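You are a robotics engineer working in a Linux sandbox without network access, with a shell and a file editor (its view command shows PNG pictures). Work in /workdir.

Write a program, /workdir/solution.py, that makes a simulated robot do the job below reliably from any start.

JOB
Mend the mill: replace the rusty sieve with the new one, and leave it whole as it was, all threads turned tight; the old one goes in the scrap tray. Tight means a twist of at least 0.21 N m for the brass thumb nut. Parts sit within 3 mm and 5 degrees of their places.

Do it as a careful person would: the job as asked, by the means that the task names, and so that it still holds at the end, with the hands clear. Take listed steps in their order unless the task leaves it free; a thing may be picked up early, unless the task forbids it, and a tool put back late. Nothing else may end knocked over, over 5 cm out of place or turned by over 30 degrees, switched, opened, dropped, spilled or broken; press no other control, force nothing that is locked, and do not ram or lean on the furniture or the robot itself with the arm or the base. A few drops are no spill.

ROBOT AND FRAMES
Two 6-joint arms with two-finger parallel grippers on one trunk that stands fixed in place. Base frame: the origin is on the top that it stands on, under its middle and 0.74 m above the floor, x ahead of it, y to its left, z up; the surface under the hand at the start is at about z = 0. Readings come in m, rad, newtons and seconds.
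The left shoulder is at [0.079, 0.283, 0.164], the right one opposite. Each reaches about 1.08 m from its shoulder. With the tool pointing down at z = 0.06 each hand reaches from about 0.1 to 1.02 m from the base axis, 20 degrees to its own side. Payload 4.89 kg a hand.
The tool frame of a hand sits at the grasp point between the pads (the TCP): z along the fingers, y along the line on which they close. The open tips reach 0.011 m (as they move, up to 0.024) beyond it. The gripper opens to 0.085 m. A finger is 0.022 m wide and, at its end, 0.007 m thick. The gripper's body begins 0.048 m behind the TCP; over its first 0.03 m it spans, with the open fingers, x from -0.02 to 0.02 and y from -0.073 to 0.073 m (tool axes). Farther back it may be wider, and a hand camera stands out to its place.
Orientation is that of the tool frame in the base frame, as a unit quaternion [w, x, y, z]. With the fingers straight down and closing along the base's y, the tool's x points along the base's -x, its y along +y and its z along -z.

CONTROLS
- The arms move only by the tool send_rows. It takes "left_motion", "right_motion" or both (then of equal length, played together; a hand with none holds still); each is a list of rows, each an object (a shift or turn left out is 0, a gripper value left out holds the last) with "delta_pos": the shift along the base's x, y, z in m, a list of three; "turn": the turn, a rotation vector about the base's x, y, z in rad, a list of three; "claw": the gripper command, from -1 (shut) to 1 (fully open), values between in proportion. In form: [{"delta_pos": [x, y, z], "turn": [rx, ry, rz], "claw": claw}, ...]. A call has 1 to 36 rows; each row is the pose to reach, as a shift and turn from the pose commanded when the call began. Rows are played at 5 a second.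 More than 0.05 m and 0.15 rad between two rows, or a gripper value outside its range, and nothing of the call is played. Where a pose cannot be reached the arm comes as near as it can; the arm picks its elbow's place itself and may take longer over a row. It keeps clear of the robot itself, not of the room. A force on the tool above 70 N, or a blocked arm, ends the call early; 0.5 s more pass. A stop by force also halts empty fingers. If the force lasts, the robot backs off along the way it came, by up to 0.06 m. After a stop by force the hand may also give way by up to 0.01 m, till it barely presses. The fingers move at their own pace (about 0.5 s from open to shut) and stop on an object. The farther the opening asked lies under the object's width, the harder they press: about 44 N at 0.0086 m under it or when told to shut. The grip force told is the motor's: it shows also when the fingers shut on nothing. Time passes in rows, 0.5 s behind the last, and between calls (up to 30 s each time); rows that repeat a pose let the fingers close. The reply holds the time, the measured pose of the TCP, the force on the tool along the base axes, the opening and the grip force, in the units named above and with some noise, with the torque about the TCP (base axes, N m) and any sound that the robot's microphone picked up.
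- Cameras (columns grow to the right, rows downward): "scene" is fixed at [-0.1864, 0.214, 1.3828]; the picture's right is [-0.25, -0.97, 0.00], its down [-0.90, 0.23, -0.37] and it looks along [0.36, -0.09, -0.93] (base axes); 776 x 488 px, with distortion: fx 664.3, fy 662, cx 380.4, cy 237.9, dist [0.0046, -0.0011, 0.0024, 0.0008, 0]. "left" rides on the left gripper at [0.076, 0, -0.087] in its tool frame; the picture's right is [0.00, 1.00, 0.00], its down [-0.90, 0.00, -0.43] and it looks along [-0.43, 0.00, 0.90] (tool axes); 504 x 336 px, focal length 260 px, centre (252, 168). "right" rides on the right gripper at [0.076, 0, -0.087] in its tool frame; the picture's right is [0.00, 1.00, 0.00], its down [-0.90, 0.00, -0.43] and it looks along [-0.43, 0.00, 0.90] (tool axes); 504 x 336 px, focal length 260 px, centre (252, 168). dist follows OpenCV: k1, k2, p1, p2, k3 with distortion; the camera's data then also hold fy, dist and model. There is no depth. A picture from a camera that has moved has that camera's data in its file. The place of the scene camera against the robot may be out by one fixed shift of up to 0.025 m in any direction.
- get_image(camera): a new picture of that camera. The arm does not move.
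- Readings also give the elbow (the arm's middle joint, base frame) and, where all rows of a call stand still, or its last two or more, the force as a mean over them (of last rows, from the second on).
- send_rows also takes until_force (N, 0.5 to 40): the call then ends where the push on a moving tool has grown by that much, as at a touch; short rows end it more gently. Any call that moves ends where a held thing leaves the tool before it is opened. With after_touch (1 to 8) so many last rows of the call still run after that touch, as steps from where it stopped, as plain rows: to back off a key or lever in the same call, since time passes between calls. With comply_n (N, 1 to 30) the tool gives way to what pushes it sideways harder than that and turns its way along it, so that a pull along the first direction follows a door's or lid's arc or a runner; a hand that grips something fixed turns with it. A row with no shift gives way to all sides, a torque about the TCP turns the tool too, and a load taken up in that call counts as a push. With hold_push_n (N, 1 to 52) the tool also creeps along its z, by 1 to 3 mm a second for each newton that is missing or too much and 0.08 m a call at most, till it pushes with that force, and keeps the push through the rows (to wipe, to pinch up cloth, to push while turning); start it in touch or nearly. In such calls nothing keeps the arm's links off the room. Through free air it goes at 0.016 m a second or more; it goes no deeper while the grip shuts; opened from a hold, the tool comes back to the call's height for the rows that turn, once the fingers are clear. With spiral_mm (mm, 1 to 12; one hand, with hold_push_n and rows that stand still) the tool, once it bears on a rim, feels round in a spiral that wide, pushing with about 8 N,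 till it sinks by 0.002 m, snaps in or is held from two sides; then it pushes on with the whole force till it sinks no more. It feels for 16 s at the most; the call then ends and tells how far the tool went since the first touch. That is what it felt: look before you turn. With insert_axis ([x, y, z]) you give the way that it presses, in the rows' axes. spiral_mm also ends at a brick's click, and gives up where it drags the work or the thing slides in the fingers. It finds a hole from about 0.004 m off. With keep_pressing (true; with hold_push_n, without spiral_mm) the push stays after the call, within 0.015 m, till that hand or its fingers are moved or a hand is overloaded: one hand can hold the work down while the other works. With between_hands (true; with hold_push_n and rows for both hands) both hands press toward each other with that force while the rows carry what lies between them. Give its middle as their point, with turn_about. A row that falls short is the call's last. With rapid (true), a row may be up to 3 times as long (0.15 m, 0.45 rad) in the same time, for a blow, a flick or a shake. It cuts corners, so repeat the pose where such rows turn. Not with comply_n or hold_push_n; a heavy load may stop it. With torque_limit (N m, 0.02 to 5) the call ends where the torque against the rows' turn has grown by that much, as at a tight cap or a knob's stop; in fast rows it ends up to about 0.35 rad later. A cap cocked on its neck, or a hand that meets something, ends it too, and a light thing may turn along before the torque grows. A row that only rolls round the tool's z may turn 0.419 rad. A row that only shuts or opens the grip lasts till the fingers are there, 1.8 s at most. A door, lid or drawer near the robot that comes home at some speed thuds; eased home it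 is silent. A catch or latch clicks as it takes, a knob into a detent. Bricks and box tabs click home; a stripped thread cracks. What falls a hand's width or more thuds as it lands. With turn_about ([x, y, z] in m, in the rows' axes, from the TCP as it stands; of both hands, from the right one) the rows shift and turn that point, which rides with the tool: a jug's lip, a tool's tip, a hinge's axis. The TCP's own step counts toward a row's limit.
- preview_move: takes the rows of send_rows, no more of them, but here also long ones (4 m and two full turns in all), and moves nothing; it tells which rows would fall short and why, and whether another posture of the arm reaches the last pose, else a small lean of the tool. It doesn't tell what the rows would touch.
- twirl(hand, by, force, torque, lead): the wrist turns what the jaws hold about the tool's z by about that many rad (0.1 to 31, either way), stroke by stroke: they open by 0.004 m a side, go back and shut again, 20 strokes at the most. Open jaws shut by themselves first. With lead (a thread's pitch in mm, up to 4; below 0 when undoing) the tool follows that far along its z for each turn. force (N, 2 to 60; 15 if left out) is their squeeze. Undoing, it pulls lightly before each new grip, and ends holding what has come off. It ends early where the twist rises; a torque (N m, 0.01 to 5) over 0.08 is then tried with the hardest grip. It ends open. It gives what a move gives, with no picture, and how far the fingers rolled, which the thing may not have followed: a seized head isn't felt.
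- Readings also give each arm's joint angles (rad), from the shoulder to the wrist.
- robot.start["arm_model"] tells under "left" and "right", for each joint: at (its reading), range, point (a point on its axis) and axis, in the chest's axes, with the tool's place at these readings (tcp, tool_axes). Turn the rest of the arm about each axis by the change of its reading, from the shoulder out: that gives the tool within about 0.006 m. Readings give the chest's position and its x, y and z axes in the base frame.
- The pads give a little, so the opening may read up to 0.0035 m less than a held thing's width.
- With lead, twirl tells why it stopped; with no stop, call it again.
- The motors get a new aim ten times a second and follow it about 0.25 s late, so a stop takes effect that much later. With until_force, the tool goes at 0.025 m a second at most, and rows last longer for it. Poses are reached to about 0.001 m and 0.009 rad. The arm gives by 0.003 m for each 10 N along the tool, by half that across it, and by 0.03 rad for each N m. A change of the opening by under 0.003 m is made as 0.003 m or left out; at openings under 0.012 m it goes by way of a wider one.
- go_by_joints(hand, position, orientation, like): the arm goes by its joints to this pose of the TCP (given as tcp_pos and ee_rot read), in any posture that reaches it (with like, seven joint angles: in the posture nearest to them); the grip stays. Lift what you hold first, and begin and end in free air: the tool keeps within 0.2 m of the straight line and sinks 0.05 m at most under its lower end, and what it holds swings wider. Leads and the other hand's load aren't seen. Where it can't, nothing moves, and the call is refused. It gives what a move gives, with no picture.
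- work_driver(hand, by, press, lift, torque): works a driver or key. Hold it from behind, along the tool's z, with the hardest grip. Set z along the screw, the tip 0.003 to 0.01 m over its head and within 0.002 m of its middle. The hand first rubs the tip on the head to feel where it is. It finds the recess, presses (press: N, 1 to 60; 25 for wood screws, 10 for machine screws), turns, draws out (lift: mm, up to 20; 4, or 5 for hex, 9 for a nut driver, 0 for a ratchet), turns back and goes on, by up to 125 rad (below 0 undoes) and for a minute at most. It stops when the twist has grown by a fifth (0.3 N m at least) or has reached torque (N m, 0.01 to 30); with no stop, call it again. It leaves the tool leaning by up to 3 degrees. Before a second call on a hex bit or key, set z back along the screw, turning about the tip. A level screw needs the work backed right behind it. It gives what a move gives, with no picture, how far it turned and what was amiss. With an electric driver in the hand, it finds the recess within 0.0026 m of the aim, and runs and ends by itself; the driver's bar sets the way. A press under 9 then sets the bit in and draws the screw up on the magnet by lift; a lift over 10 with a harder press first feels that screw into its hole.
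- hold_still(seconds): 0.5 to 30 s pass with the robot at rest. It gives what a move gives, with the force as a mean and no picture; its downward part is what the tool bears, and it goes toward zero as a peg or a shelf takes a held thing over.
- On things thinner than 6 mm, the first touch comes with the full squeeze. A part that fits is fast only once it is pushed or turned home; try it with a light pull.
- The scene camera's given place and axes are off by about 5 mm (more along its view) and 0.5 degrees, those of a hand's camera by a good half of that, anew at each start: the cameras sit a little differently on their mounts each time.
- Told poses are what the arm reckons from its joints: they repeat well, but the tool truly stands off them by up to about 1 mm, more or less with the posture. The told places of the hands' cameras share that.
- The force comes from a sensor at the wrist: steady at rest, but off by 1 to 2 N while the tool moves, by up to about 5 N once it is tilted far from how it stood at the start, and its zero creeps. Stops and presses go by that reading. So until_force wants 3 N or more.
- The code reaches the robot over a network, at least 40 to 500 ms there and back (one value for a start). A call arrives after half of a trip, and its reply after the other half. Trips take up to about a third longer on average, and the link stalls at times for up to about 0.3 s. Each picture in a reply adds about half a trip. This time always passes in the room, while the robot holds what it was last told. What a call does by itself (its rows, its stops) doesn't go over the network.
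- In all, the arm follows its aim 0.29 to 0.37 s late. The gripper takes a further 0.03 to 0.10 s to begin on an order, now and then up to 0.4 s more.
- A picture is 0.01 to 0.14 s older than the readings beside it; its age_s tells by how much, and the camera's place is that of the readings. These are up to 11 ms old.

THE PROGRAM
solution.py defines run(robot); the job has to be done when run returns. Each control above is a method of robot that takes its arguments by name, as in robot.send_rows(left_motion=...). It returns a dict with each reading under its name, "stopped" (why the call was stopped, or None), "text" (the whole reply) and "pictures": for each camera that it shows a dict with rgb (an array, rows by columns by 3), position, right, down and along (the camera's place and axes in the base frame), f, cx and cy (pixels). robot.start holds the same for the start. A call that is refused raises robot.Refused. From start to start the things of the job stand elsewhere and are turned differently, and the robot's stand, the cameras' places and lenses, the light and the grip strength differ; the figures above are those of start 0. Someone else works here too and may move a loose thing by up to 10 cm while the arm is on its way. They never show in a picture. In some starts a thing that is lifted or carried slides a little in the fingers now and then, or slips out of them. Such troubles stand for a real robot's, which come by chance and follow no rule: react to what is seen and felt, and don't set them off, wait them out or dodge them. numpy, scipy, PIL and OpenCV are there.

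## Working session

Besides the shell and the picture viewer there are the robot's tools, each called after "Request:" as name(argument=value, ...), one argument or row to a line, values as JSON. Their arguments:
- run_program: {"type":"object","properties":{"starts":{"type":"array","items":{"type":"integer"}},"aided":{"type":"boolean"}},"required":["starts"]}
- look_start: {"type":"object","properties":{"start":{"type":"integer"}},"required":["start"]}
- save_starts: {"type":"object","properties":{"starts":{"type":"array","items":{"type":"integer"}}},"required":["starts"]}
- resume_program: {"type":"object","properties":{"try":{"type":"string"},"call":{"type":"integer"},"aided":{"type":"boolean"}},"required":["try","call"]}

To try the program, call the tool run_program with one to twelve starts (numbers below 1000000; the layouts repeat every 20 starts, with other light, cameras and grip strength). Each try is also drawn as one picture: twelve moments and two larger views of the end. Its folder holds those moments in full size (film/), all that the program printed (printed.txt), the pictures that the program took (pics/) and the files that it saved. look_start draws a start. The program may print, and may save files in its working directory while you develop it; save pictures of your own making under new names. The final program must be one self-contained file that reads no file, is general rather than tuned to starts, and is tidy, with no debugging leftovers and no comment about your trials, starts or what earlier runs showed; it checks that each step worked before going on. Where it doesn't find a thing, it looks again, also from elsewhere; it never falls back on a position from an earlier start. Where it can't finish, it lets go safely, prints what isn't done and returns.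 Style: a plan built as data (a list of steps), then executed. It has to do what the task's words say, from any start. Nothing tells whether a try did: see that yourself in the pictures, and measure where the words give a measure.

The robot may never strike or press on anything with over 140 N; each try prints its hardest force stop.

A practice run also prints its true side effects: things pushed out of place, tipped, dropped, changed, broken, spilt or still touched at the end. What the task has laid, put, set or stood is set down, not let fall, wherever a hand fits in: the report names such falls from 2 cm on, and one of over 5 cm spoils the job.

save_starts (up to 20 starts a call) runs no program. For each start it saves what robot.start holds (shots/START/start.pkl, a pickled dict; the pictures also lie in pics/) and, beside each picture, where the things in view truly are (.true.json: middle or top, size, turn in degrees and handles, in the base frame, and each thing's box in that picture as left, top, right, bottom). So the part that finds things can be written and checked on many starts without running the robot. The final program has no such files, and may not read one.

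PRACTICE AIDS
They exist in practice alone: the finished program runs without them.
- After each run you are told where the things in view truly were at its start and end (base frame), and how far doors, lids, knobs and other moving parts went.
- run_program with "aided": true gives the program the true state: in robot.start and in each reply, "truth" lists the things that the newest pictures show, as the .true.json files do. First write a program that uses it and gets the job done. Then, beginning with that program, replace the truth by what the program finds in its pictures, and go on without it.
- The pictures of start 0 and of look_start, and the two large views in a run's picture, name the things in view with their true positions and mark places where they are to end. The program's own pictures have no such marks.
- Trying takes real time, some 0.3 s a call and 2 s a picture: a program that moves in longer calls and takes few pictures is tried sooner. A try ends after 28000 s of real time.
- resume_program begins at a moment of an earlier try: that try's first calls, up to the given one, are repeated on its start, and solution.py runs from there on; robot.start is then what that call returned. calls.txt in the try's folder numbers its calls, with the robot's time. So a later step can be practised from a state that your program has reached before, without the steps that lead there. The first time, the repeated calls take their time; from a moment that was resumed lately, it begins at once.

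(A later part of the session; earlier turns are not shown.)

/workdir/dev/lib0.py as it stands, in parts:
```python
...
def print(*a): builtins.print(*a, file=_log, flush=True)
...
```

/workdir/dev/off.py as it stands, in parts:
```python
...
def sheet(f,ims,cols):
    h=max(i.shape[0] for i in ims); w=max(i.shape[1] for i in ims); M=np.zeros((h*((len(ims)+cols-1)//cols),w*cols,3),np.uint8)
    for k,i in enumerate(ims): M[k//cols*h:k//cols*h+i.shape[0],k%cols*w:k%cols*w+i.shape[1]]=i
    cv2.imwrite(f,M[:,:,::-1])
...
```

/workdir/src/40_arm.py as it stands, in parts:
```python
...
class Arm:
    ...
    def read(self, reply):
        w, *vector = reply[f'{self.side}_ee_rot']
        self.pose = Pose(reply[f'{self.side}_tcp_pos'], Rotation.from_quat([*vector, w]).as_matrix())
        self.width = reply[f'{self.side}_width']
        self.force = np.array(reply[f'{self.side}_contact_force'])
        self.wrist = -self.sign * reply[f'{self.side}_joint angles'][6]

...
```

Request:
run_program(
  starts=[20,21,22,23,24,25,26,27,28,29,30,31],
  aided=true,
)

```text
start 20: the program ran to its end; ended at 498 s after 145 calls; force stops 0; side effects: none; picture: runs/018_start20/film.png
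truly, at the start (base frame, m): vegetable mill bowl middle [0.265, 0.042, 0.085], turned -87.0 degrees; new sieve middle [0.188, 0.205, 0.024], turned -87.0 degrees; mill crank middle [0.243, 0.001, 0.114], turned -87.0 degrees; brass thumb nut middle [0.242, 0.018, 0.146], turned -87.0 degrees; rusty sieve middle [0.242, 0.018, 0.06], turned -87.0 degrees; scrap top [0.227, -0.208, 0.016], turned -87.0 degrees; leaflet middle [0.609, 0.019, 0.133], turned -89.0 degrees; cheese mill middle [0.835, -0.288, 0.245], turned 90.0 degrees; cheese dish middle [0.835, -0.2, 0.14], turned 90.0 degrees; salad spinner middle [0.887, 0.01, 0.174], turned 90.0 degrees; spinner basket middle [0.895, 0.01, 0.164], turned to -0.0 degrees (shut 0.0, open 360.0); mill board middle [0.302, 0.02, 0.006], turned -87.0 degrees; scrap tray middle [0.227, -0.208, 0.021], turned -87.0 degrees
truly, at the end (base frame, m): vegetable mill bowl middle [0.264, 0.042, 0.085], turned -87.0 degrees; new sieve middle [0.188, 0.205, 0.024], turned -87.0 degrees; mill crank middle [0.242, -0.001, 0.114], turned -86.0 degrees; brass thumb nut middle [0.261, -0.002, 0.072], turned -71.0 degrees; rusty sieve middle [0.241, 0.017, 0.06], turned -87.0 degrees; scrap top [0.227, -0.208, 0.016], turned -87.0 degrees; nutcracker lever middle [0.807, -0.465, 0.286], turned to 0.0 degrees (shut 0.0, open 77.0); scrap tray middle [0.227, -0.208, 0.021], turned -87.0 degrees
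truly, parts that move: spinner basket turns from 0 (shut) to 360 (open) degrees: -0 at the start, -0 to -0 on the way, -0 at the end; nutcracker lever turns from 0 (shut) to 77 (open) degrees: 0 at the start, 0 to 0 on the way, 0 at the end
unscrew the thumb nut: the thumb nut slipped out of the fingers
lay the thumb nut aside: there is no room to move the thumb nut
lay the thumb nut aside: there is no room to move the thumb nut
lay the thumb nut aside: there is no room to move the thumb nut
lay the thumb nut aside: there is no room to move the thumb nut
lay the thumb nut aside: there is no room to move the thumb nut
lay the thumb nut aside: there is no room to move the thumb nut
lay the thumb nut aside: there is no room to move the thumb nut
lay the thumb nut aside: there is no room to move the thumb nut
Not done: lay the thumb nut aside; lay the crank aside; put the rusty sieve in the scrap tray; seat the new sieve; put the crank back; put the thumb nut on the post; screw the thumb nut tight; inspect the mill; take the hands away

start 21: the program ran to its end; ended at 515 s after 144 calls; force stops 0; side effects: none; picture: runs/018_start21/film.png
truly, at the start (base frame, m): vegetable mill bowl middle [0.259, 0.058, 0.085], turned -90.0 degrees; new sieve middle [0.19, 0.224, 0.024], turned -90.0 degrees; mill crank middle [0.235, 0.017, 0.114], turned -90.0 degrees; brass thumb nut middle [0.235, 0.034, 0.146], turned -90.0 degrees; rusty sieve middle [0.235, 0.034, 0.06], turned -90.0 degrees; cheese mill presser middle [0.825, -0.3, 0.352], slid to -0.0 (shut 0.0, open 0.038); cheese mill lid middle [0.846, -0.3, 0.383], turned to -0.0 degrees (shut 0.0, open 100.0); cheese mill middle [0.835, -0.288, 0.245], turned 90.0 degrees; cheese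 dish middle [0.835, -0.2, 0.14], turned 90.0 degrees; leaflet middle [0.601, 0.077, 0.133], turned -92.0 degrees; nutcracker lever middle [0.807, -0.465, 0.286], turned to 0.0 degrees (shut 0.0, open 77.0); spinner lid middle [0.897, 0.01, 0.243], turned to -0.0 degrees (shut 0.0, open 95.0); spinner crank middle [0.895, 0.058, 0.282], turned to -0.0 degrees (shut 0.0, open 360.0)
truly, at the end (base frame, m): vegetable mill bowl middle [0.259, 0.058, 0.085], turned -90.0 degrees; new sieve middle [0.19, 0.224, 0.024], turned -90.0 degrees; mill crank middle [0.236, 0.016, 0.114], turned -89.0 degrees; brass thumb nut middle [0.27, 0.002, 0.065], turned 110.0 degrees; rusty sieve middle [0.235, 0.034, 0.06], turned -90.0 degrees; nutcracker lever middle [0.807, -0.465, 0.286], turned to 0.0 degrees (shut 0.0, open 77.0); cheese mill presser middle [0.825, -0.3, 0.352], slid to -0.0 (shut 0.0, open 0.038); cheese mill lid middle [0.846, -0.3, 0.383], turned to -0.0 degrees (shut 0.0, open 100.0); cheese mill middle [0.835, -0.288, 0.245], turned 90.0 degrees
truly, parts that move: cheese mill presser slides from 0 (shut) to 38 (open) mm: -0 at the start, -0 to -0 on the way, -0 at the end; cheese mill lid turns from 0 (shut) to 100 (open) degrees: -0 at the start, -0 to -0 on the way, -0 at the end; nutcracker lever turns from 0 (shut) to 77 (open) degrees: 0 at the start, 0 to 0 on the way, 0 at the end; spinner lid turns from 0 (shut) to 95 (open) degrees: -0 at the start, -0 to -0 on the way, -0 at the end; spinner crank turns from 0 (shut) to 360 (open) degrees: -0 at the start, -0 to -0 on the way, -0 at the end
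unscrew the thumb nut: the thumb nut slipped out of the fingers
lay the thumb nut aside: there is no room to move the thumb nut
lay the thumb nut aside: there is no room to move the thumb nut
lay the thumb nut aside: there is no room to move the thumb nut
lay the thumb nut aside: there is no room to move the thumb nut
lay the thumb nut aside: there is no room to move the thumb nut
lay the thumb nut aside: there is no room to move the thumb nut
lay the thumb nut aside: there is no room to move the thumb nut
lay the thumb nut aside: there is no room to move the thumb nut
Not done: lay the thumb nut aside; lay the crank aside; put the rusty sieve in the scrap tray; seat the new sieve; put the crank back; put the thumb nut on the post; screw the thumb nut tight; inspect the mill; take the hands away

start 22: the program ran to its end; ended at 536 s after 256 calls; force stops 0; side effects: none; picture: runs/018_start22/film.png
truly, at the start (base frame, m): vegetable mill bowl middle [0.317, 0.02, 0.085], turned -88.0 degrees; new sieve middle [0.242, 0.183, 0.024], turned -88.0 degrees; mill crank middle [0.294, -0.022, 0.114], turned -88.0 degrees; brass thumb nut middle [0.294, -0.005, 0.146], turned -88.0 degrees; rusty sieve middle [0.294, -0.005, 0.06], turned -88.0 degrees; scrap top [0.277, -0.231, 0.016], turned -88.0 degrees; leaflet middle [0.655, -0.02, 0.133], turned -90.0 degrees; scrap tray middle [0.277, -0.231, 0.021], turned -88.0 degrees; cheese mill crank middle [0.892, -0.345, 0.28], turned to -0.0 degrees (shut 0.0, open 360.0); cheese mill middle [0.885, -0.338, 0.245], turned 90.0 degrees; nutcracker lever middle [0.857, -0.515, 0.286], turned to 0.0 degrees (shut 0.0, open 77.0)
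truly, at the end (base frame, m): vegetable mill bowl middle [0.317, 0.018, 0.085], turned -87.0 degrees; new sieve middle [0.242, 0.183, 0.024], turned -88.0 degrees; mill crank middle [0.497, -0.179, 0.034], turned -108.0 degrees; brass thumb nut middle [0.433, -0.188, 0.021], turned -25.0 degrees; rusty sieve middle [0.294, -0.007, 0.06], turned -87.0 degrees; scrap top [0.277, -0.231, 0.016], turned -88.0 degrees; scrap tray middle [0.277, -0.231, 0.021], turned -88.0 degrees
truly, parts that move: cheese mill crank turns from 0 (shut) to 360 (open) degrees: -0 at the start, -0 to -0 on the way, -0 at the end; nutcracker lever turns from 0 (shut) to 77 (open) degrees: 0 at the start, 0 to 0 on the way, 0 at the end
unscrew the thumb nut: the thumb nut slipped out of the fingers
lay the crank aside: the crank slipped out of the fingers
lay the crank aside: there is no room to move the crank
lay the crank aside: there is no room to move the crank
lay the crank aside: there is no room to move the crank
lay the crank aside: there is no room to move the crank
lay the crank aside: there is no room to move the crank
lay the crank aside: there is no room to move the crank
lay the crank aside: there is no room to move the crank
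Not done: lay the crank aside; put the rusty sieve in the scrap tray; seat the new sieve; put the crank back; put the thumb nut on the post; screw the thumb nut tight; inspect the mill; take the hands away

start 23: the program ran to its end; ended at 434 s after 211 calls; force stops 0; side effects: none; picture: runs/018_start23/film.png
truly, at the start (base frame, m): vegetable mill bowl middle [0.266, 0.085, 0.085], turned -91.0 degrees; new sieve middle [0.199, 0.252, 0.024], turned -91.0 degrees; mill crank middle [0.242, 0.045, 0.114], turned -91.0 degrees; brass thumb nut middle [0.242, 0.062, 0.146], turned -91.0 degrees; rusty sieve middle [0.242, 0.062, 0.06], turned -91.0 degrees; scrap top [0.214, -0.163, 0.016], turned -91.0 degrees; leaflet middle [0.599, 0.015, 0.133], turned -89.0 degrees; cheese mill crank middle [0.842, -0.295, 0.28], turned to -0.0 degrees (shut 0.0, open 360.0); cheese mill lid middle [0.846, -0.3, 0.383], turned to -0.0 degrees (shut 0.0, open 100.0); cheese mill middle [0.835, -0.288, 0.245], turned 90.0 degrees; cheese dish middle [0.835, -0.2, 0.14], turned 90.0 degrees; spinner lid middle [0.897, 0.01, 0.243], turned to -0.0 degrees (shut 0.0, open 95.0); salad spinner middle [0.887, 0.01, 0.174], turned 90.0 degrees; spinner basket middle [0.895, 0.01, 0.164], turned to -0.0 degrees (shut 0.0, open 360.0); nutcracker lever middle [0.807, -0.465, 0.286], turned to 0.0 degrees (shut 0.0, open 77.0)
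truly, at the end (base frame, m): vegetable mill bowl middle [0.266, 0.086, 0.085], turned -91.0 degrees; new sieve middle [0.209, 0.102, 0.075], turned 176.0 degrees; mill crank middle [0.366, 0.305, 0.072], turned -62.0 degrees; brass thumb nut middle [0.358, -0.06, 0.021], turned 13.0 degrees; rusty sieve middle [0.216, -0.165, 0.028], turned -90.0 degrees; scrap top [0.214, -0.163, 0.016], turned -91.0 degrees; nutcracker lever middle [0.807, -0.465, 0.286], turned to 0.0 degrees (shut 0.0, open 77.0); cheese mill lid middle [0.846, -0.3, 0.383], turned to -0.0 degrees (shut 0.0, open 100.0); cheese mill crank middle [0.842, -0.295, 0.28], turned to -0.0 degrees (shut 0.0, open 360.0); cheese mill middle [0.835, -0.288, 0.245], turned 90.0 degrees
truly, parts that move: cheese mill crank turns from 0 (shut) to 360 (open) degrees: -0 at the start, -0 to -0 on the way, -0 at the end; cheese mill lid turns from 0 (shut) to 100 (open) degrees: -0 at the start, -0 to -0 on the way, -0 at the end; spinner lid turns from 0 (shut) to 95 (open) degrees: -0 at the start, -0 to -0 on the way, -0 at the end; spinner basket turns from 0 (shut) to 360 (open) degrees: -0 at the start, -0 to -0 on the way, -0 at the end; nutcracker lever turns from 0 (shut) to 77 (open) degrees: 0 at the start, 0 to 0 on the way, 0 at the end
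seat the new sieve: the new sieve slipped out of the fingers
seat the new sieve: there is no room to move the new sieve
seat the new sieve: there is no room to move the new sieve
seat the new sieve: there is no room to move the new sieve
seat the new sieve: there is no room to move the new sieve
seat the new sieve: there is no room to move the new sieve
seat the new sieve: there is no room to move the new sieve
seat the new sieve: there is no room to move the new sieve
Not done: seat the new sieve; put the crank back; put the thumb nut on the post; screw the thumb nut tight; inspect the mill; take the hands away

start 24: the program ran to its end; ended at 320 s after 146 calls; force stops 0; side effects: none; picture: runs/018_start24/film.png
truly, at the start (base frame, m): vegetable mill bowl middle [0.266, 0.062, 0.085], turned -89.0 degrees; new sieve middle [0.194, 0.226, 0.024], turned -89.0 degrees; mill crank middle [0.243, 0.02, 0.114], turned -89.0 degrees; brass thumb nut middle [0.243, 0.037, 0.146], turned -89.0 degrees; rusty sieve middle [0.243, 0.037, 0.06], turned -89.0 degrees; scrap top [0.222, -0.188, 0.016], turned -89.0 degrees; leaflet middle [0.594, 0.041, 0.133], turned -91.0 degrees; mill board middle [0.303, 0.038, 0.006], turned -89.0 degrees
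truly, at the end (base frame, m): vegetable mill bowl middle [0.267, 0.062, 0.085], turned -89.0 degrees; new sieve middle [0.194, 0.226, 0.024], turned -89.0 degrees; mill crank middle [0.245, 0.02, 0.114], turned -88.0 degrees; brass thumb nut middle [0.281, 0.002, 0.021], turned 5.0 degrees; rusty sieve middle [0.244, 0.037, 0.06], turned -89.0 degrees; nutcracker lever middle [0.807, -0.465, 0.286], turned to 0.0 degrees (shut 0.0, open 77.0); cheese mill middle [0.835, -0.288, 0.245], turned 90.0 degrees
truly, parts that move: nutcracker lever turns from 0 (shut) to 77 (open) degrees: 0 at the start, 0 to 0 on the way, 0 at the end
unscrew the thumb nut: the thumb nut slipped out of the fingers
lay the thumb nut aside: there is no room to move the thumb nut
lay the thumb nut aside: there is no room to move the thumb nut
lay the thumb nut aside: there is no room to move the thumb nut
lay the thumb nut aside: there is no room to move the thumb nut
lay the thumb nut aside: there is no room to move the thumb nut
lay the thumb nut aside: there is no room to move the thumb nut
lay the thumb nut aside: there is no room to move the thumb nut
lay the thumb nut aside: there is no room to move the thumb nut
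Not done: lay the thumb nut aside; lay the crank aside; put the rusty sieve in the scrap tray; seat the new sieve; put the crank back; put the thumb nut on the post; screw the thumb nut tight; inspect the mill; take the hands away

start 25: the program ran to its end; ended at 1113 s after 588 calls; force stops 0; side effects: none; picture: runs/018_start25/film.png
truly, at the start (base frame, m): vegetable mill bowl middle [0.267, 0.079, 0.085], turned -91.0 degrees; new sieve middle [0.202, 0.247, 0.024], turned -91.0 degrees; mill crank middle [0.242, 0.039, 0.114], turned -91.0 degrees; brass thumb nut middle [0.242, 0.056, 0.146], turned -91.0 degrees; rusty sieve middle [0.242, 0.056, 0.06], turned -91.0 degrees; scrap top [0.212, -0.168, 0.016], turned -91.0 degrees; leaflet middle [0.599, 0.098, 0.133], turned -89.0 degrees; cheese mill presser middle [0.825, -0.3, 0.352], slid to -0.0 (shut 0.0, open 0.038); cheese dish middle [0.835, -0.2, 0.14], turned 90.0 degrees; cheese mill crank middle [0.842, -0.295, 0.28], turned to -0.0 degrees (shut 0.0, open 360.0); spinner lid middle [0.897, 0.01, 0.243], turned to -0.0 degrees (shut 0.0, open 95.0); spinner crank middle [0.895, 0.058, 0.282], turned to -0.0 degrees (shut 0.0, open 360.0); cheese mill middle [0.835, -0.288, 0.245], turned 90.0 degrees; cheese mill lid middle [0.846, -0.3, 0.383], turned to -0.0 degrees (shut 0.0, open 100.0); salad spinner middle [0.887, 0.01, 0.174], turned 90.0 degrees; spinner basket middle [0.895, 0.01, 0.164], turned to -0.0 degrees (shut 0.0, open 360.0)
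truly, at the end (base frame, m): vegetable mill bowl middle [0.269, 0.079, 0.085], turned -91.0 degrees; new sieve middle [0.245, 0.056, 0.06], turned -102.0 degrees; mill crank middle [0.245, 0.039, 0.114], turned -89.0 degrees; brass thumb nut middle [0.245, 0.056, 0.146], turned 28.0 degrees; rusty sieve middle [0.214, -0.17, 0.028], turned -110.0 degrees; scrap top [0.212, -0.168, 0.016], turned -91.0 degrees; nutcracker lever middle [0.807, -0.465, 0.286], turned to 0.0 degrees (shut 0.0, open 77.0); cheese mill presser middle [0.825, -0.3, 0.352], slid to -0.0 (shut 0.0, open 0.038); cheese mill lid middle [0.846, -0.3, 0.383], turned to -0.0 degrees (shut 0.0, open 100.0); cheese mill crank middle [0.842, -0.295, 0.28], turned to -0.0 degrees (shut 0.0, open 360.0)
truly, parts that move: cheese mill presser slides from 0 (shut) to 38 (open) mm: -0 at the start, -0 to -0 on the way, -0 at the end; cheese mill crank turns from 0 (shut) to 360 (open) degrees: -0 at the start, -0 to -0 on the way, -0 at the end; spinner lid turns from 0 (shut) to 95 (open) degrees: -0 at the start, -0 to -0 on the way, -0 at the end; spinner crank turns from 0 (shut) to 360 (open) degrees: -0 at the start, -0 to -0 on the way, -0 at the end; cheese mill lid turns from 0 (shut) to 100 (open) degrees: -0 at the start, -0 to -0 on the way, -0 at the end; spinner basket turns from 0 (shut) to 360 (open) degrees: -0 at the start, -0 to -0 on the way, -0 at the end; nutcracker lever turns from 0 (shut) to 77 (open) degrees: 0 at the start, 0 to 0 on the way, 0 at the end
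unscrew the thumb nut: the thumb nut slipped out of the fingers
lay the thumb nut aside: the thumb nut is not where it was expected
lay the thumb nut aside: the thumb nut is not where it was expected
put the rusty sieve in the scrap tray: the rusty sieve slipped out of the fingers
seat the new sieve: the new sieve slipped out of the fingers
put the crank back: the crank slipped out of the fingers
The mill is mended.

start 26: the program ran to its end; ended at 426 s after 204 calls; force stops 0; side effects: vm disc old was dropped, not set down; picture: runs/018_start26/film.png
truly, at the start (base frame, m): vegetable mill bowl middle [0.261, 0.035, 0.085], turned -92.0 degrees; new sieve middle [0.198, 0.203, 0.024], turned -92.0 degrees; mill crank middle [0.236, -0.005, 0.114], turned -92.0 degrees; brass thumb nut middle [0.236, 0.012, 0.146], turned -92.0 degrees; rusty sieve middle [0.236, 0.012, 0.06], turned -92.0 degrees; leaflet middle [0.614, 0.077, 0.133], turned -90.0 degrees; cheese mill lid middle [0.846, -0.3, 0.383], turned to -0.0 degrees (shut 0.0, open 100.0); cheese mill middle [0.835, -0.288, 0.245], turned 90.0 degrees; cheese dish middle [0.835, -0.2, 0.14], turned 90.0 degrees; nutcracker lever middle [0.807, -0.465, 0.286], turned to 0.0 degrees (shut 0.0, open 77.0); spinner lid middle [0.897, 0.01, 0.243], turned to -0.0 degrees (shut 0.0, open 95.0); salad spinner middle [0.887, 0.01, 0.174], turned 90.0 degrees; spinner basket middle [0.895, 0.01, 0.164], turned to -0.0 degrees (shut 0.0, open 360.0)
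truly, at the end (base frame, m): vegetable mill bowl middle [0.261, 0.035, 0.085], turned -92.0 degrees; new sieve middle [0.198, 0.204, 0.024], turned -92.0 degrees; mill crank middle [0.385, -0.26, 0.072], turned -123.0 degrees; brass thumb nut middle [0.355, -0.165, 0.021], turned 9.0 degrees; rusty sieve middle [0.217, -0.035, 0.075], turned 41.0 degrees; nutcracker lever middle [0.807, -0.465, 0.286], turned to 0.0 degrees (shut 0.0, open 77.0); cheese mill middle [0.835, -0.288, 0.245], turned 90.0 degrees
truly, parts that move: cheese mill lid turns from 0 (shut) to 100 (open) degrees: -0 at the start, -0 to -0 on the way, -0 at the end; nutcracker lever turns from 0 (shut) to 77 (open) degrees: 0 at the start, 0 to 0 on the way, 0 at the end; spinner lid turns from 0 (shut) to 95 (open) degrees: -0 at the start, -0 to -0 on the way, -0 at the end; spinner basket turns from 0 (shut) to 360 (open) degrees: -0 at the start, -0 to -0 on the way, -0 at the end
put the rusty sieve in the scrap tray: the rusty sieve slipped out of the fingers
put the rusty sieve in the scrap tray: there is no room to move the rusty sieve
put the rusty sieve in the scrap tray: there is no room to move the rusty sieve
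put the rusty sieve in the scrap tray: there is no room to move the rusty sieve
put the rusty sieve in the scrap tray: there is no room to move the rusty sieve
put the rusty sieve in the scrap tray: there is no room to move the rusty sieve
put the rusty sieve in the scrap tray: there is no room to move the rusty sieve
put the rusty sieve in the scrap tray: there is no room to move the rusty sieve
Not done: put the rusty sieve in the scrap tray; seat the new sieve; put the crank back; put the thumb nut on the post; screw the thumb nut tight; inspect the mill; take the hands away

start 27: the program ran to its end; ended at 660 s after 338 calls; force stops 0; side effects: none; picture: runs/018_start27/film.png
truly, at the start (base frame, m): vegetable mill bowl middle [0.309, 0.02, 0.085], turned -88.0 degrees; new sieve middle [0.234, 0.184, 0.024], turned -88.0 degrees; mill crank middle [0.286, -0.021, 0.114], turned -88.0 degrees; brass thumb nut middle [0.286, -0.004, 0.146], turned -88.0 degrees; rusty sieve middle [0.286, -0.004, 0.06], turned -88.0 degrees; scrap top [0.269, -0.23, 0.016], turned -88.0 degrees; leaflet middle [0.653, 0.01, 0.133], turned -91.0 degrees; cheese mill middle [0.885, -0.338, 0.245], turned 90.0 degrees; cheese dish middle [0.885, -0.25, 0.14], turned 90.0 degrees; scrap tray middle [0.269, -0.23, 0.021], turned -88.0 degrees; mill board middle [0.346, -0.002, 0.006], turned -88.0 degrees
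truly, at the end (base frame, m): vegetable mill bowl middle [0.306, 0.019, 0.085], turned -88.0 degrees; new sieve middle [0.283, -0.006, 0.06], turned -81.0 degrees; mill crank middle [0.284, -0.022, 0.114], turned -86.0 degrees; brass thumb nut middle [0.283, -0.006, 0.146], turned 0.0 degrees; rusty sieve middle [0.272, -0.232, 0.028], turned -83.0 degrees; scrap top [0.269, -0.23, 0.016], turned -88.0 degrees; scrap tray middle [0.269, -0.23, 0.021], turned -88.0 degrees
seat the new sieve: the new sieve slipped out of the fingers
The mill is mended.

start 28: the program ran to its end; ended at 435 s after 211 calls; force stops 0; side effects: none; picture: runs/018_start28/film.png
truly, at the start (base frame, m): vegetable mill bowl middle [0.316, 0.028, 0.085], turned -87.0 degrees; new sieve middle [0.24, 0.191, 0.024], turned -87.0 degrees; mill crank middle [0.294, -0.014, 0.114], turned -87.0 degrees; brass thumb nut middle [0.294, 0.003, 0.146], turned -87.0 degrees; rusty sieve middle [0.294, 0.003, 0.06], turned -87.0 degrees; scrap top [0.279, -0.222, 0.016], turned -87.0 degrees; leaflet middle [0.667, -0.098, 0.133], turned -90.0 degrees; cheese mill middle [0.885, -0.338, 0.245], turned 90.0 degrees
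truly, at the end (base frame, m): vegetable mill bowl middle [0.315, 0.03, 0.085], turned -88.0 degrees; new sieve middle [0.253, 0.004, 0.059], turned -99.0 degrees; mill crank middle [0.447, -0.273, 0.072], turned -118.0 degrees; brass thumb nut middle [0.435, -0.158, 0.021], turned 25.0 degrees; rusty sieve middle [0.282, -0.225, 0.028], turned -82.0 degrees; scrap top [0.279, -0.222, 0.016], turned -87.0 degrees; scrap tray middle [0.279, -0.222, 0.021], turned -87.0 degrees
seat the new sieve: the new sieve slipped out of the fingers
seat the new sieve: there is no room to move the new sieve
seat the new sieve: there is no room to move the new sieve
seat the new sieve: there is no room to move the new sieve
seat the new sieve: there is no room to move the new sieve
seat the new sieve: there is no room to move the new sieve
seat the new sieve: there is no room to move the new sieve
seat the new sieve: there is no room to move the new sieve
Not done: seat the new sieve; put the crank back; put the thumb nut on the post; screw the thumb nut tight; inspect the mill; take the hands away

start 29: the program ran to its end; ended at 521 s after 140 calls; force stops 0; side effects: none; picture: runs/018_start29/film.png
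truly, at the start (base frame, m): vegetable mill bowl middle [0.311, 0.046, 0.085], turned -91.0 degrees; new sieve middle [0.245, 0.213, 0.024], turned -91.0 degrees; mill crank middle [0.286, 0.006, 0.114], turned -91.0 degrees; brass thumb nut middle [0.287, 0.023, 0.146], turned -91.0 degrees; rusty sieve middle [0.287, 0.023, 0.06], turned -91.0 degrees; scrap top [0.258, -0.202, 0.016], turned -91.0 degrees; leaflet middle [0.66, -0.123, 0.133], turned -88.0 degrees; cheese mill presser middle [0.875, -0.35, 0.352], slid to -0.0 (shut 0.0, open 0.038); cheese dish middle [0.885, -0.25, 0.14], turned 90.0 degrees; cheese mill lid middle [0.896, -0.35, 0.383], turned to -0.0 degrees (shut 0.0, open 100.0); mill board middle [0.347, 0.022, 0.006], turned -91.0 degrees; cheese mill middle [0.885, -0.338, 0.245], turned 90.0 degrees; spinner lid middle [0.947, -0.04, 0.243], turned to -0.0 degrees (shut 0.0, open 95.0); scrap tray middle [0.258, -0.202, 0.021], turned -91.0 degrees; spinner crank middle [0.945, 0.008, 0.282], turned to -0.0 degrees (shut 0.0, open 360.0); salad spinner middle [0.937, -0.04, 0.174], turned 90.0 degrees
truly, at the end (base frame, m): vegetable mill bowl middle [0.311, 0.046, 0.085], turned -90.0 degrees; new sieve middle [0.245, 0.213, 0.024], turned -91.0 degrees; mill crank middle [0.288, 0.005, 0.114], turned -89.0 degrees; brass thumb nut middle [0.317, -0.002, 0.064], turned 41.0 degrees; rusty sieve middle [0.287, 0.022, 0.06], turned -90.0 degrees; scrap top [0.258, -0.202, 0.016], turned -91.0 degrees; scrap tray middle [0.258, -0.202, 0.021], turned -91.0 degrees
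truly, parts that move: cheese mill presser slides from 0 (shut) to 38 (open) mm: -0 at the start, -0 to -0 on the way, -0 at the end; cheese mill lid turns from 0 (shut) to 100 (open) degrees: -0 at the start, -0 to -0 on the way, -0 at the end; spinner lid turns from 0 (shut) to 95 (open) degrees: -0 at the start, -0 to -0 on the way, -0 at the end; spinner crank turns from 0 (shut) to 360 (open) degrees: -0 at the start, -0 to -0 on the way, -0 at the end
unscrew the thumb nut: the thumb nut slipped out of the fingers
lay the thumb nut aside: there is no room to move the thumb nut
lay the thumb nut aside: there is no room to move the thumb nut
lay the thumb nut aside: there is no room to move the thumb nut
lay the thumb nut aside: there is no room to move the thumb nut
lay the thumb nut aside: there is no room to move the thumb nut
lay the thumb nut aside: there is no room to move the thumb nut
lay the thumb nut aside: there is no room to move the thumb nut
lay the thumb nut aside: there is no room to move the thumb nut
Not done: lay the thumb nut aside; lay the crank aside; put the rusty sieve in the scrap tray; seat the new sieve; put the crank back; put the thumb nut on the post; screw the thumb nut tight; inspect the mill; take the hands away

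start 30: the program ran to its end; ended at 340 s after 146 calls; force stops 0; side effects: none; picture: runs/018_start30/film.png
truly, at the start (base frame, m): vegetable mill bowl middle [0.315, 0.013, 0.085], turned -88.0 degrees; new sieve middle [0.239, 0.177, 0.024], turned -88.0 degrees; mill crank middle [0.293, -0.028, 0.114], turned -88.0 degrees; brass thumb nut middle [0.292, -0.011, 0.146], turned -88.0 degrees; rusty sieve middle [0.292, -0.011, 0.06], turned -88.0 degrees; scrap top [0.276, -0.237, 0.016], turned -88.0 degrees; leaflet middle [0.666, -0.066, 0.133], turned -90.0 degrees; cheese mill lid middle [0.896, -0.35, 0.383], turned to -0.0 degrees (shut 0.0, open 100.0); cheese mill crank middle [0.892, -0.345, 0.28], turned to -0.0 degrees (shut 0.0, open 360.0); mill board middle [0.352, -0.009, 0.006], turned -88.0 degrees; cheese mill middle [0.885, -0.338, 0.245], turned 90.0 degrees; spinner crank middle [0.945, 0.007, 0.282], turned to -0.0 degrees (shut 0.0, open 360.0)
truly, at the end (base frame, m): vegetable mill bowl middle [0.316, 0.014, 0.085], turned -88.0 degrees; new sieve middle [0.239, 0.177, 0.024], turned -88.0 degrees; mill crank middle [0.294, -0.028, 0.114], turned -87.0 degrees; brass thumb nut middle [0.308, -0.034, 0.072], turned -4.0 degrees; rusty sieve middle [0.292, -0.011, 0.06], turned -88.0 degrees; scrap top [0.277, -0.237, 0.016], turned -88.0 degrees; scrap tray middle [0.277, -0.237, 0.021], turned -88.0 degrees
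truly, parts that move: cheese mill lid turns from 0 (shut) to 100 (open) degrees: -0 at the start, -0 to -0 on the way, -0 at the end; cheese mill crank turns from 0 (shut) to 360 (open) degrees: -0 at the start, -0 to -0 on the way, -0 at the end; spinner crank turns from 0 (shut) to 360 (open) degrees: -0 at the start, -0 to -0 on the way, -0 at the end
unscrew the thumb nut: the thumb nut slipped out of the fingers
lay the thumb nut aside: there is no room to move the thumb nut
lay the thumb nut aside: there is no room to move the thumb nut
lay the thumb nut aside: there is no room to move the thumb nut
lay the thumb nut aside: there is no room to move the thumb nut
lay the thumb nut aside: there is no room to move the thumb nut
lay the thumb nut aside: there is no room to move the thumb nut
lay the thumb nut aside: there is no room to move the thumb nut
lay the thumb nut aside: there is no room to move the thumb nut
Not done: lay the thumb nut aside; lay the crank aside; put the rusty sieve in the scrap tray; seat the new sieve; put the crank back; put the thumb nut on the post; screw the thumb nut tight; inspect the mill; take the hands away

start 31: the program ran to its end; ended at 473 s after 568 calls; force stops 0; side effects: none; picture: runs/018_start31/film.png
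truly, at the start (base frame, m): vegetable mill bowl middle [0.311, 0.049, 0.085], turned -89.0 degrees; new sieve middle [0.241, 0.214, 0.024], turned -89.0 degrees; mill crank middle [0.287, 0.007, 0.114], turned -89.0 degrees; brass thumb nut middle [0.287, 0.024, 0.146], turned -89.0 degrees; rusty sieve middle [0.287, 0.024, 0.06], turned -89.0 degrees; scrap top [0.264, -0.201, 0.016], turned -89.0 degrees; leaflet middle [0.646, -0.024, 0.133], turned -92.0 degrees; cheese dish middle [0.885, -0.25, 0.14], turned 90.0 degrees; cheese mill middle [0.885, -0.338, 0.245], turned 90.0 degrees; spinner lid middle [0.947, -0.04, 0.243], turned to -0.0 degrees (shut 0.0, open 95.0); spinner crank middle [0.945, 0.007, 0.282], turned to -0.0 degrees (shut 0.0, open 360.0); salad spinner middle [0.937, -0.04, 0.174], turned 90.0 degrees; spinner basket middle [0.945, -0.04, 0.164], turned to -0.0 degrees (shut 0.0, open 360.0)
truly, at the end (base frame, m): vegetable mill bowl middle [0.312, 0.049, 0.085], turned -90.0 degrees; new sieve middle [0.245, 0.231, 0.027], turned 88.0 degrees; mill crank middle [0.439, -0.246, 0.072], turned -119.0 degrees; brass thumb nut middle [0.427, -0.15, 0.021], turned 18.0 degrees; rusty sieve middle [0.265, -0.202, 0.028], turned -83.0 degrees; scrap tray middle [0.264, -0.201, 0.021], turned -89.0 degrees
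truly, parts that move: spinner lid turns from 0 (shut) to 95 (open) degrees: -0 at the start, -0 to -0 on the way, -0 at the end; spinner crank turns from 0 (shut) to 360 (open) degrees: -0 at the start, -0 to -0 on the way, -0 at the end; spinner basket turns from 0 (shut) to 360 (open) degrees: -0 at the start, -0 to -0 on the way, -0 at the end
seat the new sieve: the new sieve slipped out of the fingers
seat the new sieve: there is no room to move the new sieve
seat the new sieve: there is no room to move the new sieve
seat the new sieve: there is no room to move the new sieve
seat the new sieve: there is no room to move the new sieve
seat the new sieve: there is no room to move the new sieve
seat the new sieve: there is no room to move the new sieve
seat the new sieve: there is no room to move the new sieve
Not done: seat the new sieve; put the crank back; put the thumb nut on the post; screw the thumb nut tight; inspect the mill; take the hands away
```

```bash
cd /workdir; for s in 20 21 22 23 24 25 26 27 28 29 30 31; do echo "== $s"; grep -E '^\* (DROP \(|hunt near|!!!!!.*(slipped|expected))' runs/018_start$s/log.txt | cut -c3-175 | sed 's/ cpu=.*//; s/trueyaw=[-0-9.]* //' | head -12; done
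```

```text
== 20
DROP ('thumb nut', 'off') at r=0.066
!!!!! unscrew the thumb nut: the thumb nut slipped out of the fingers
hunt near thumb nut p=[256.4   0.5  54.3] yaw=64.5 tilt=11.5 merit=0.74 ERR=[-3.1  1.6 -9.4] truetilt=133
== 21
!!!!! unscrew the thumb nut: the thumb nut slipped out of the fingers
hunt near thumb nut p=[273.6  -0.5  57.4] yaw=-122.4 tilt=17.6 merit=0.80 ERR=[ 2.  -0.5  0.5] truetilt=18
== 22
!!!!! unscrew the thumb nut: the thumb nut slipped out of the fingers
hunt near thumb nut p=[293.1  -6.1 145.2] yaw=122.5 tilt=3.7 merit=0.96 ERR=[-0.7 -0.6 -0.3] truetilt=0
DROP ('crank', 'off') at r=0.134
!!!!! lay the crank aside: the crank slipped out of the fingers
hunt near crank p=[296.4  13.3 145.5] yaw=-5.1 tilt=119.9 merit=0.49 ERR=[-170.8  241.    86.6] truetilt=116
== 23
DROP ('new sieve', 'on') at r=0.024
!!!!! seat the new sieve: the new sieve slipped out of the fingers
hunt near new sieve p=[211.7 100.   77.9] yaw=-108.0 tilt=131.3 merit=0.61 ERR=[-1.   6.2 -5. ] truetilt=138
== 24
DROP ('thumb nut', 'off') at r=0.105
!!!!! unscrew the thumb nut: the thumb nut slipped out of the fingers
hunt near thumb nut p=[ 227.6 -116.6   19.3] yaw=-13.4 tilt=83.3 merit=0.48 ERR=[ -53.5 -110.1   -0.7] truetilt=180
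== 25
DROP ('thumb nut', 'off') at r=0.132
!!!!! unscrew the thumb nut: the thumb nut slipped out of the fingers
hunt near thumb nut p=[320.1 -54.1  13.1] yaw=21.4 tilt=5.6 merit=1.07 ERR=[2.3 0.2 0.5] truetilt=0
!!!!! lay the thumb nut aside: the thumb nut is not where it was expected
hunt near thumb nut p=[320.1 -54.1  12.8] yaw=78.2 tilt=5.1 merit=1.06 ERR=[ 1.7 -0.5  0.2] truetilt=0
!!!!! lay the thumb nut aside: the thumb nut is not where it was expected
hunt near thumb nut p=[321.7 -50.9  13.6] yaw=-164.4 tilt=8.6 merit=1.07 ERR=[1.8 0.3 1. ] truetilt=0
DROP ('rusty sieve', 'off') at r=0.087
!!!!! put the rusty sieve in the scrap tray: the rusty sieve slipped out of the fingers
hunt near rusty sieve p=[233.8 -29.3 115.8] yaw=-67.1 tilt=0.2 merit=1.06 ERR=[ 1.8 -0.3 -0.2] truetilt=0
!!!!! seat the new sieve: the new sieve slipped out of the fingers
hunt near new sieve p=[200.4 245.   11.9] yaw=99.1 tilt=0.2 merit=1.04 ERR=[-0.6 -1.1 -0.1] truetilt=0
== 26
DROP ('rusty sieve', 'off') at r=0.025
!!!!! put the rusty sieve in the scrap tray: the rusty sieve slipped out of the fingers
hunt near rusty sieve p=[221.5 -28.5  85.6] yaw=-173.7 tilt=139.6 merit=1.05 ERR=[ 1.1 -0.5  1.5] truetilt=139
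== 27
DROP ('new sieve', 'on') at r=0.095
!!!!! seat the new sieve: the new sieve slipped out of the fingers
hunt near new sieve p=[258.3  87.5 115.8] yaw=29.5 tilt=0.6 merit=1.07 ERR=[ 1.3  1.4 -0.2] truetilt=0
== 28
DROP ('new sieve', 'on') at r=0.035
!!!!! seat the new sieve: the new sieve slipped out of the fingers
hunt near new sieve p=[252.5   7.1  63.5] yaw=-89.8 tilt=123.2 merit=0.86 ERR=[-10.5   3.5  -2.1] truetilt=134
== 29
DROP ('thumb nut', 'off') at r=0.023
!!!!! unscrew the thumb nut: the thumb nut slipped out of the fingers
hunt near thumb nut p=[318.2  -2.7  50.2] yaw=152.9 tilt=5.2 merit=0.65 ERR=[ 0.7 -1.3 -5.3] truetilt=179
== 30
DROP ('thumb nut', 'off') at r=0.060
!!!!! unscrew the thumb nut: the thumb nut slipped out of the fingers
hunt near thumb nut p=[312.8 -39.4  78.2] yaw=-58.2 tilt=159.6 merit=0.65 ERR=[ 3.3 -2.8 -1.8] truetilt=137
== 31
DROP ('new sieve', 'on') at r=0.128
!!!!! seat the new sieve: the new sieve slipped out of the fingers
hunt near new sieve p=[249.2 228.3  40.4] yaw=81.1 tilt=156.2 merit=0.95 ERR=[-0.2 -0.6  2.4] truetilt=154
```

```bash
cd /workdir && cat > /tmp/u5.py <<'E'
exec(open('/workdir/dev/off.py').read())
ims=[]
for s in [20,21,29,30,24,22,23,26,28,31]:
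    L=open(f'/workdir/runs/018_start{s}/log.txt').read().split('\n')
    i=[k for k,l in enumerate(L) if l.startswith('* hunt near')][-1]
    pics=[l.split()[-1] for l in L[:i] if ' picture ' in l][-4:]
    for f in (pics[0],pics[2]):
        im=cv2.imread(f'/workdir/runs/018_start{s}/{f}.png')[:,:,::-1][10:290,92:412].copy()
        cv2.putText(im,str(s),(4,22),0,0.8,(255,255,0),2); ims.append(im)
sheet('/tmp/a.png',ims,6)
E
python3 /tmp/u5.py
```

```text
(no output)
```

View /tmp/a.png

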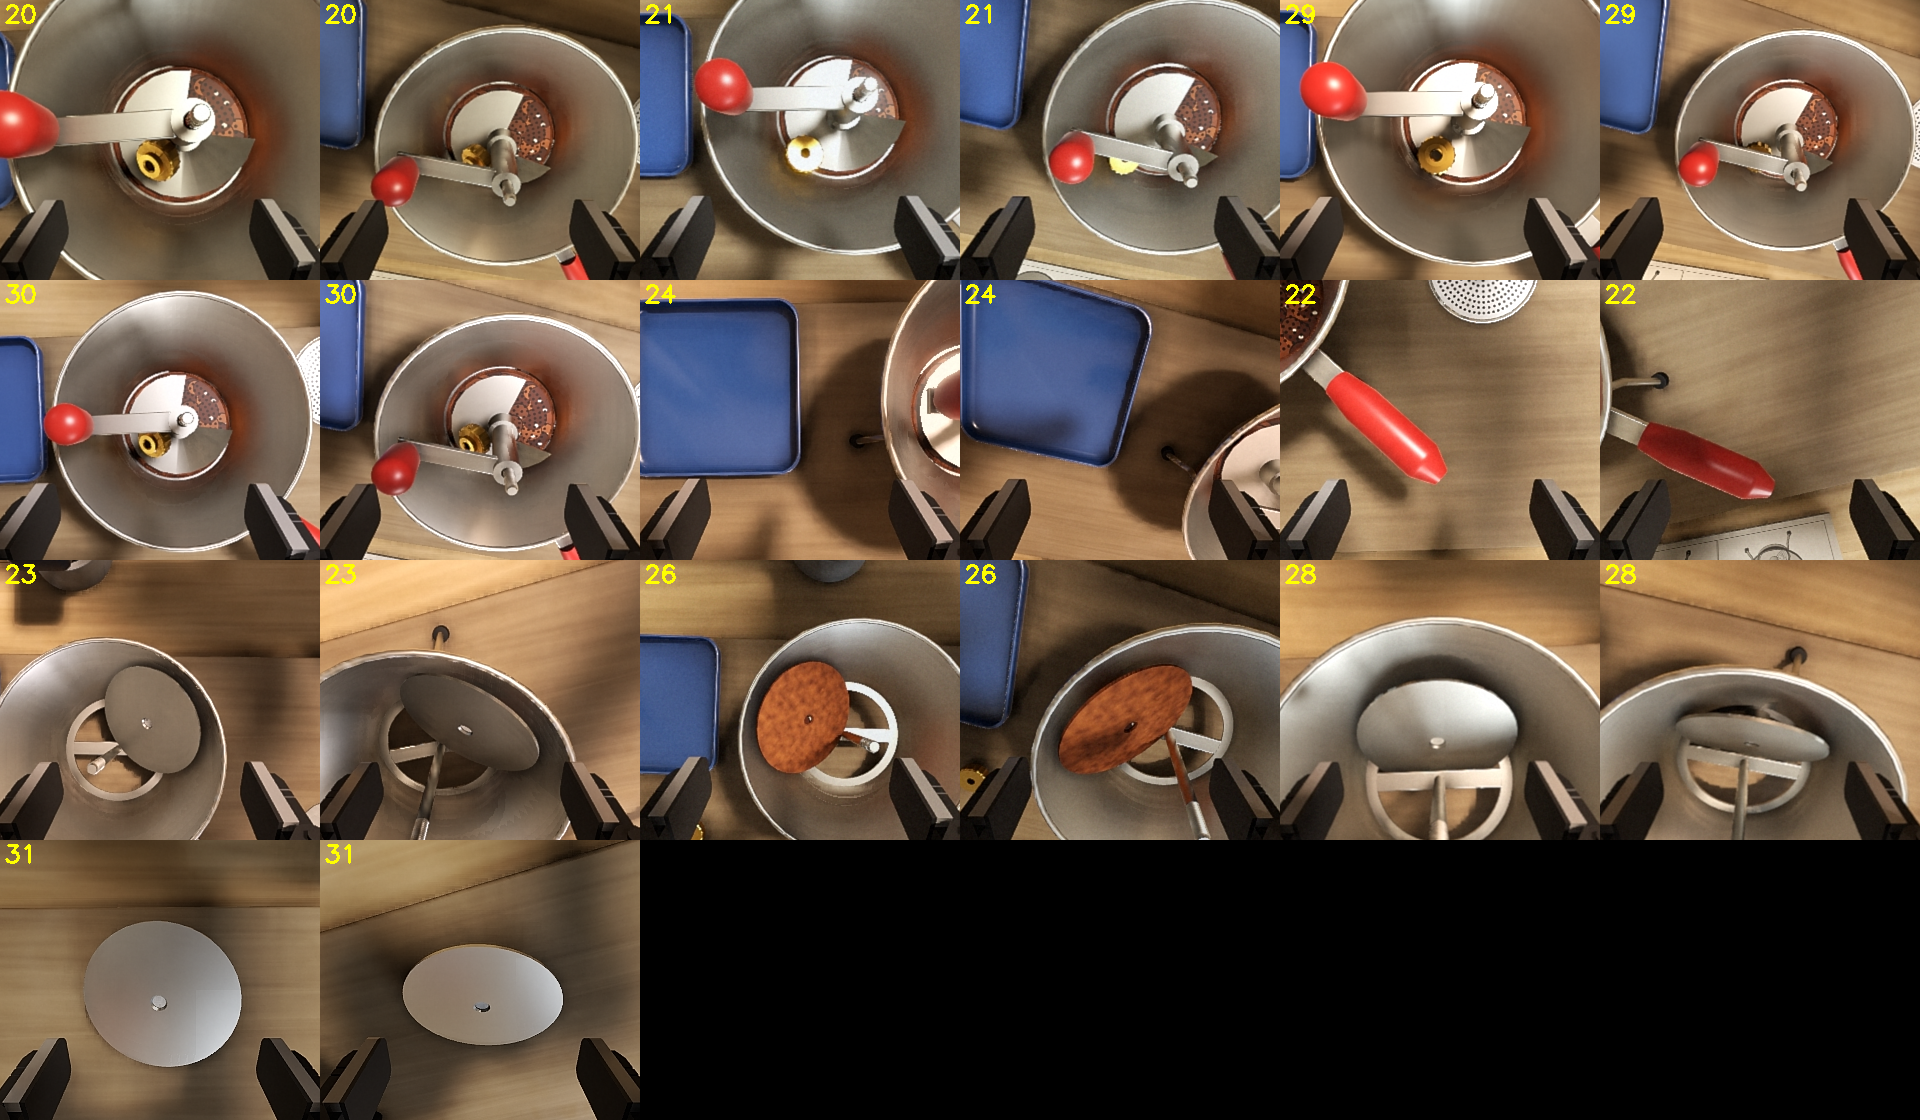

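```bash
cd /workdir && for f in runs/018_start*/log.txt runs/017_start*/log.txt; do grep -B7 'left the tool' $f | grep -v 'DROP' | grep -E '^#[0-9]+ \[' | tail -30 | cut -c1-150 > /tmp/x; python3 - "$f" <<'E'
import sys
L=open(sys.argv[1]).read().split('\n')
for i,l in enumerate(L):
    if 'slipped' in l and not any('DROP (' in x for x in L[i-4:i]):
        print(sys.argv[1][5:17], l[8:90])
        for x in [x for x in L[:i] if x.startswith('#') and '[' in x][-3:]: print('    ',x[:165])
E
done
```

```text
018_start21/ unscrew the thumb nut: the thumb nut slipped out of the fingers cpu=6
     #87 [201] l [420.3 420.1 360.2] yaw=0/0 w=49.7 F=[0.3, -0.6, -0.9] Mz=-0.01   
     #89 [203] r [236.   33.8 194.2] yaw=-158/0 w=32.0 F=[-0.2, 0.4, -1.0] Mz=0.01 {'until_force': 5}  
     #90 [205] r [295.2 -23.9 194.6] yaw=156/0 w=22.9 F=[-0.6, 0.5, -0.2] Mz=0.01  stopped in row 7 (right hand): the held thing left the tool; heard: thud
018_start22/ unscrew the thumb nut: the thumb nut slipped out of the fingers cpu=6
     #87 [191] l [420.3 419.8 360.4] yaw=1/0 w=49.6 F=[-0.3, -0.4, -0.2] Mz=-0.01   
     #89 [193] r [293.4  -5.7 194.4] yaw=-167/0 w=31.2 F=[-0.1, -0.3, -1.0] Mz=-0.01 {'until_force': 5}  
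     #90 [194] r [295.7  -9.  193.5] yaw=-169/0 w=23.2 F=[-0.5, -0.3, -0.2] Mz=0.0  stopped in row 1 (right hand): the held thing left the tool; 
018_start25/ seat the new sieve: the new sieve slipped out of the fingers cpu=68
     #348 [624] l [210.5 246.   45.1] yaw=0/30 w=38.5 F=[0.5, 1.6, -0.2] Mz=0.13 {'until_force': 5}  
     #349 [625] l [210.5 246.   45.1] yaw=0/30 w=20.0 F=[0.8, 0.7, -0.2] Mz=0.07   
     #351 [631] l [209.8 246.3 176.7] yaw=0/30 w=11.1 F=[0.3, 1.0, -0.4] Mz=0.07 {'until_force': 5} stopped in row 27 (left hand): the held thing left the tool; heard: th
017_start14/ unscrew the thumb nut: the thumb nut slipped out of the fingers cpu=6
     #91 [183] r [240.2  39.1 193.9] yaw=-158/0 w=31.7 F=[-0.2, 0.2, -0.4] Mz=-0.01 {'until_force': 5}  
     #92 [187] r [ 359.5 -136.3  194. ] yaw=79/0 w=31.7 F=[0.0, 0.6, -0.3] Mz=0.02   
     #93 [189] r [ 359.8 -136.2   74.8] yaw=79/0 w=20.8 F=[0.4, 0.4, 1.0] Mz=0.03  stopped in row 7 (right hand): the held thing left the tool; 
```

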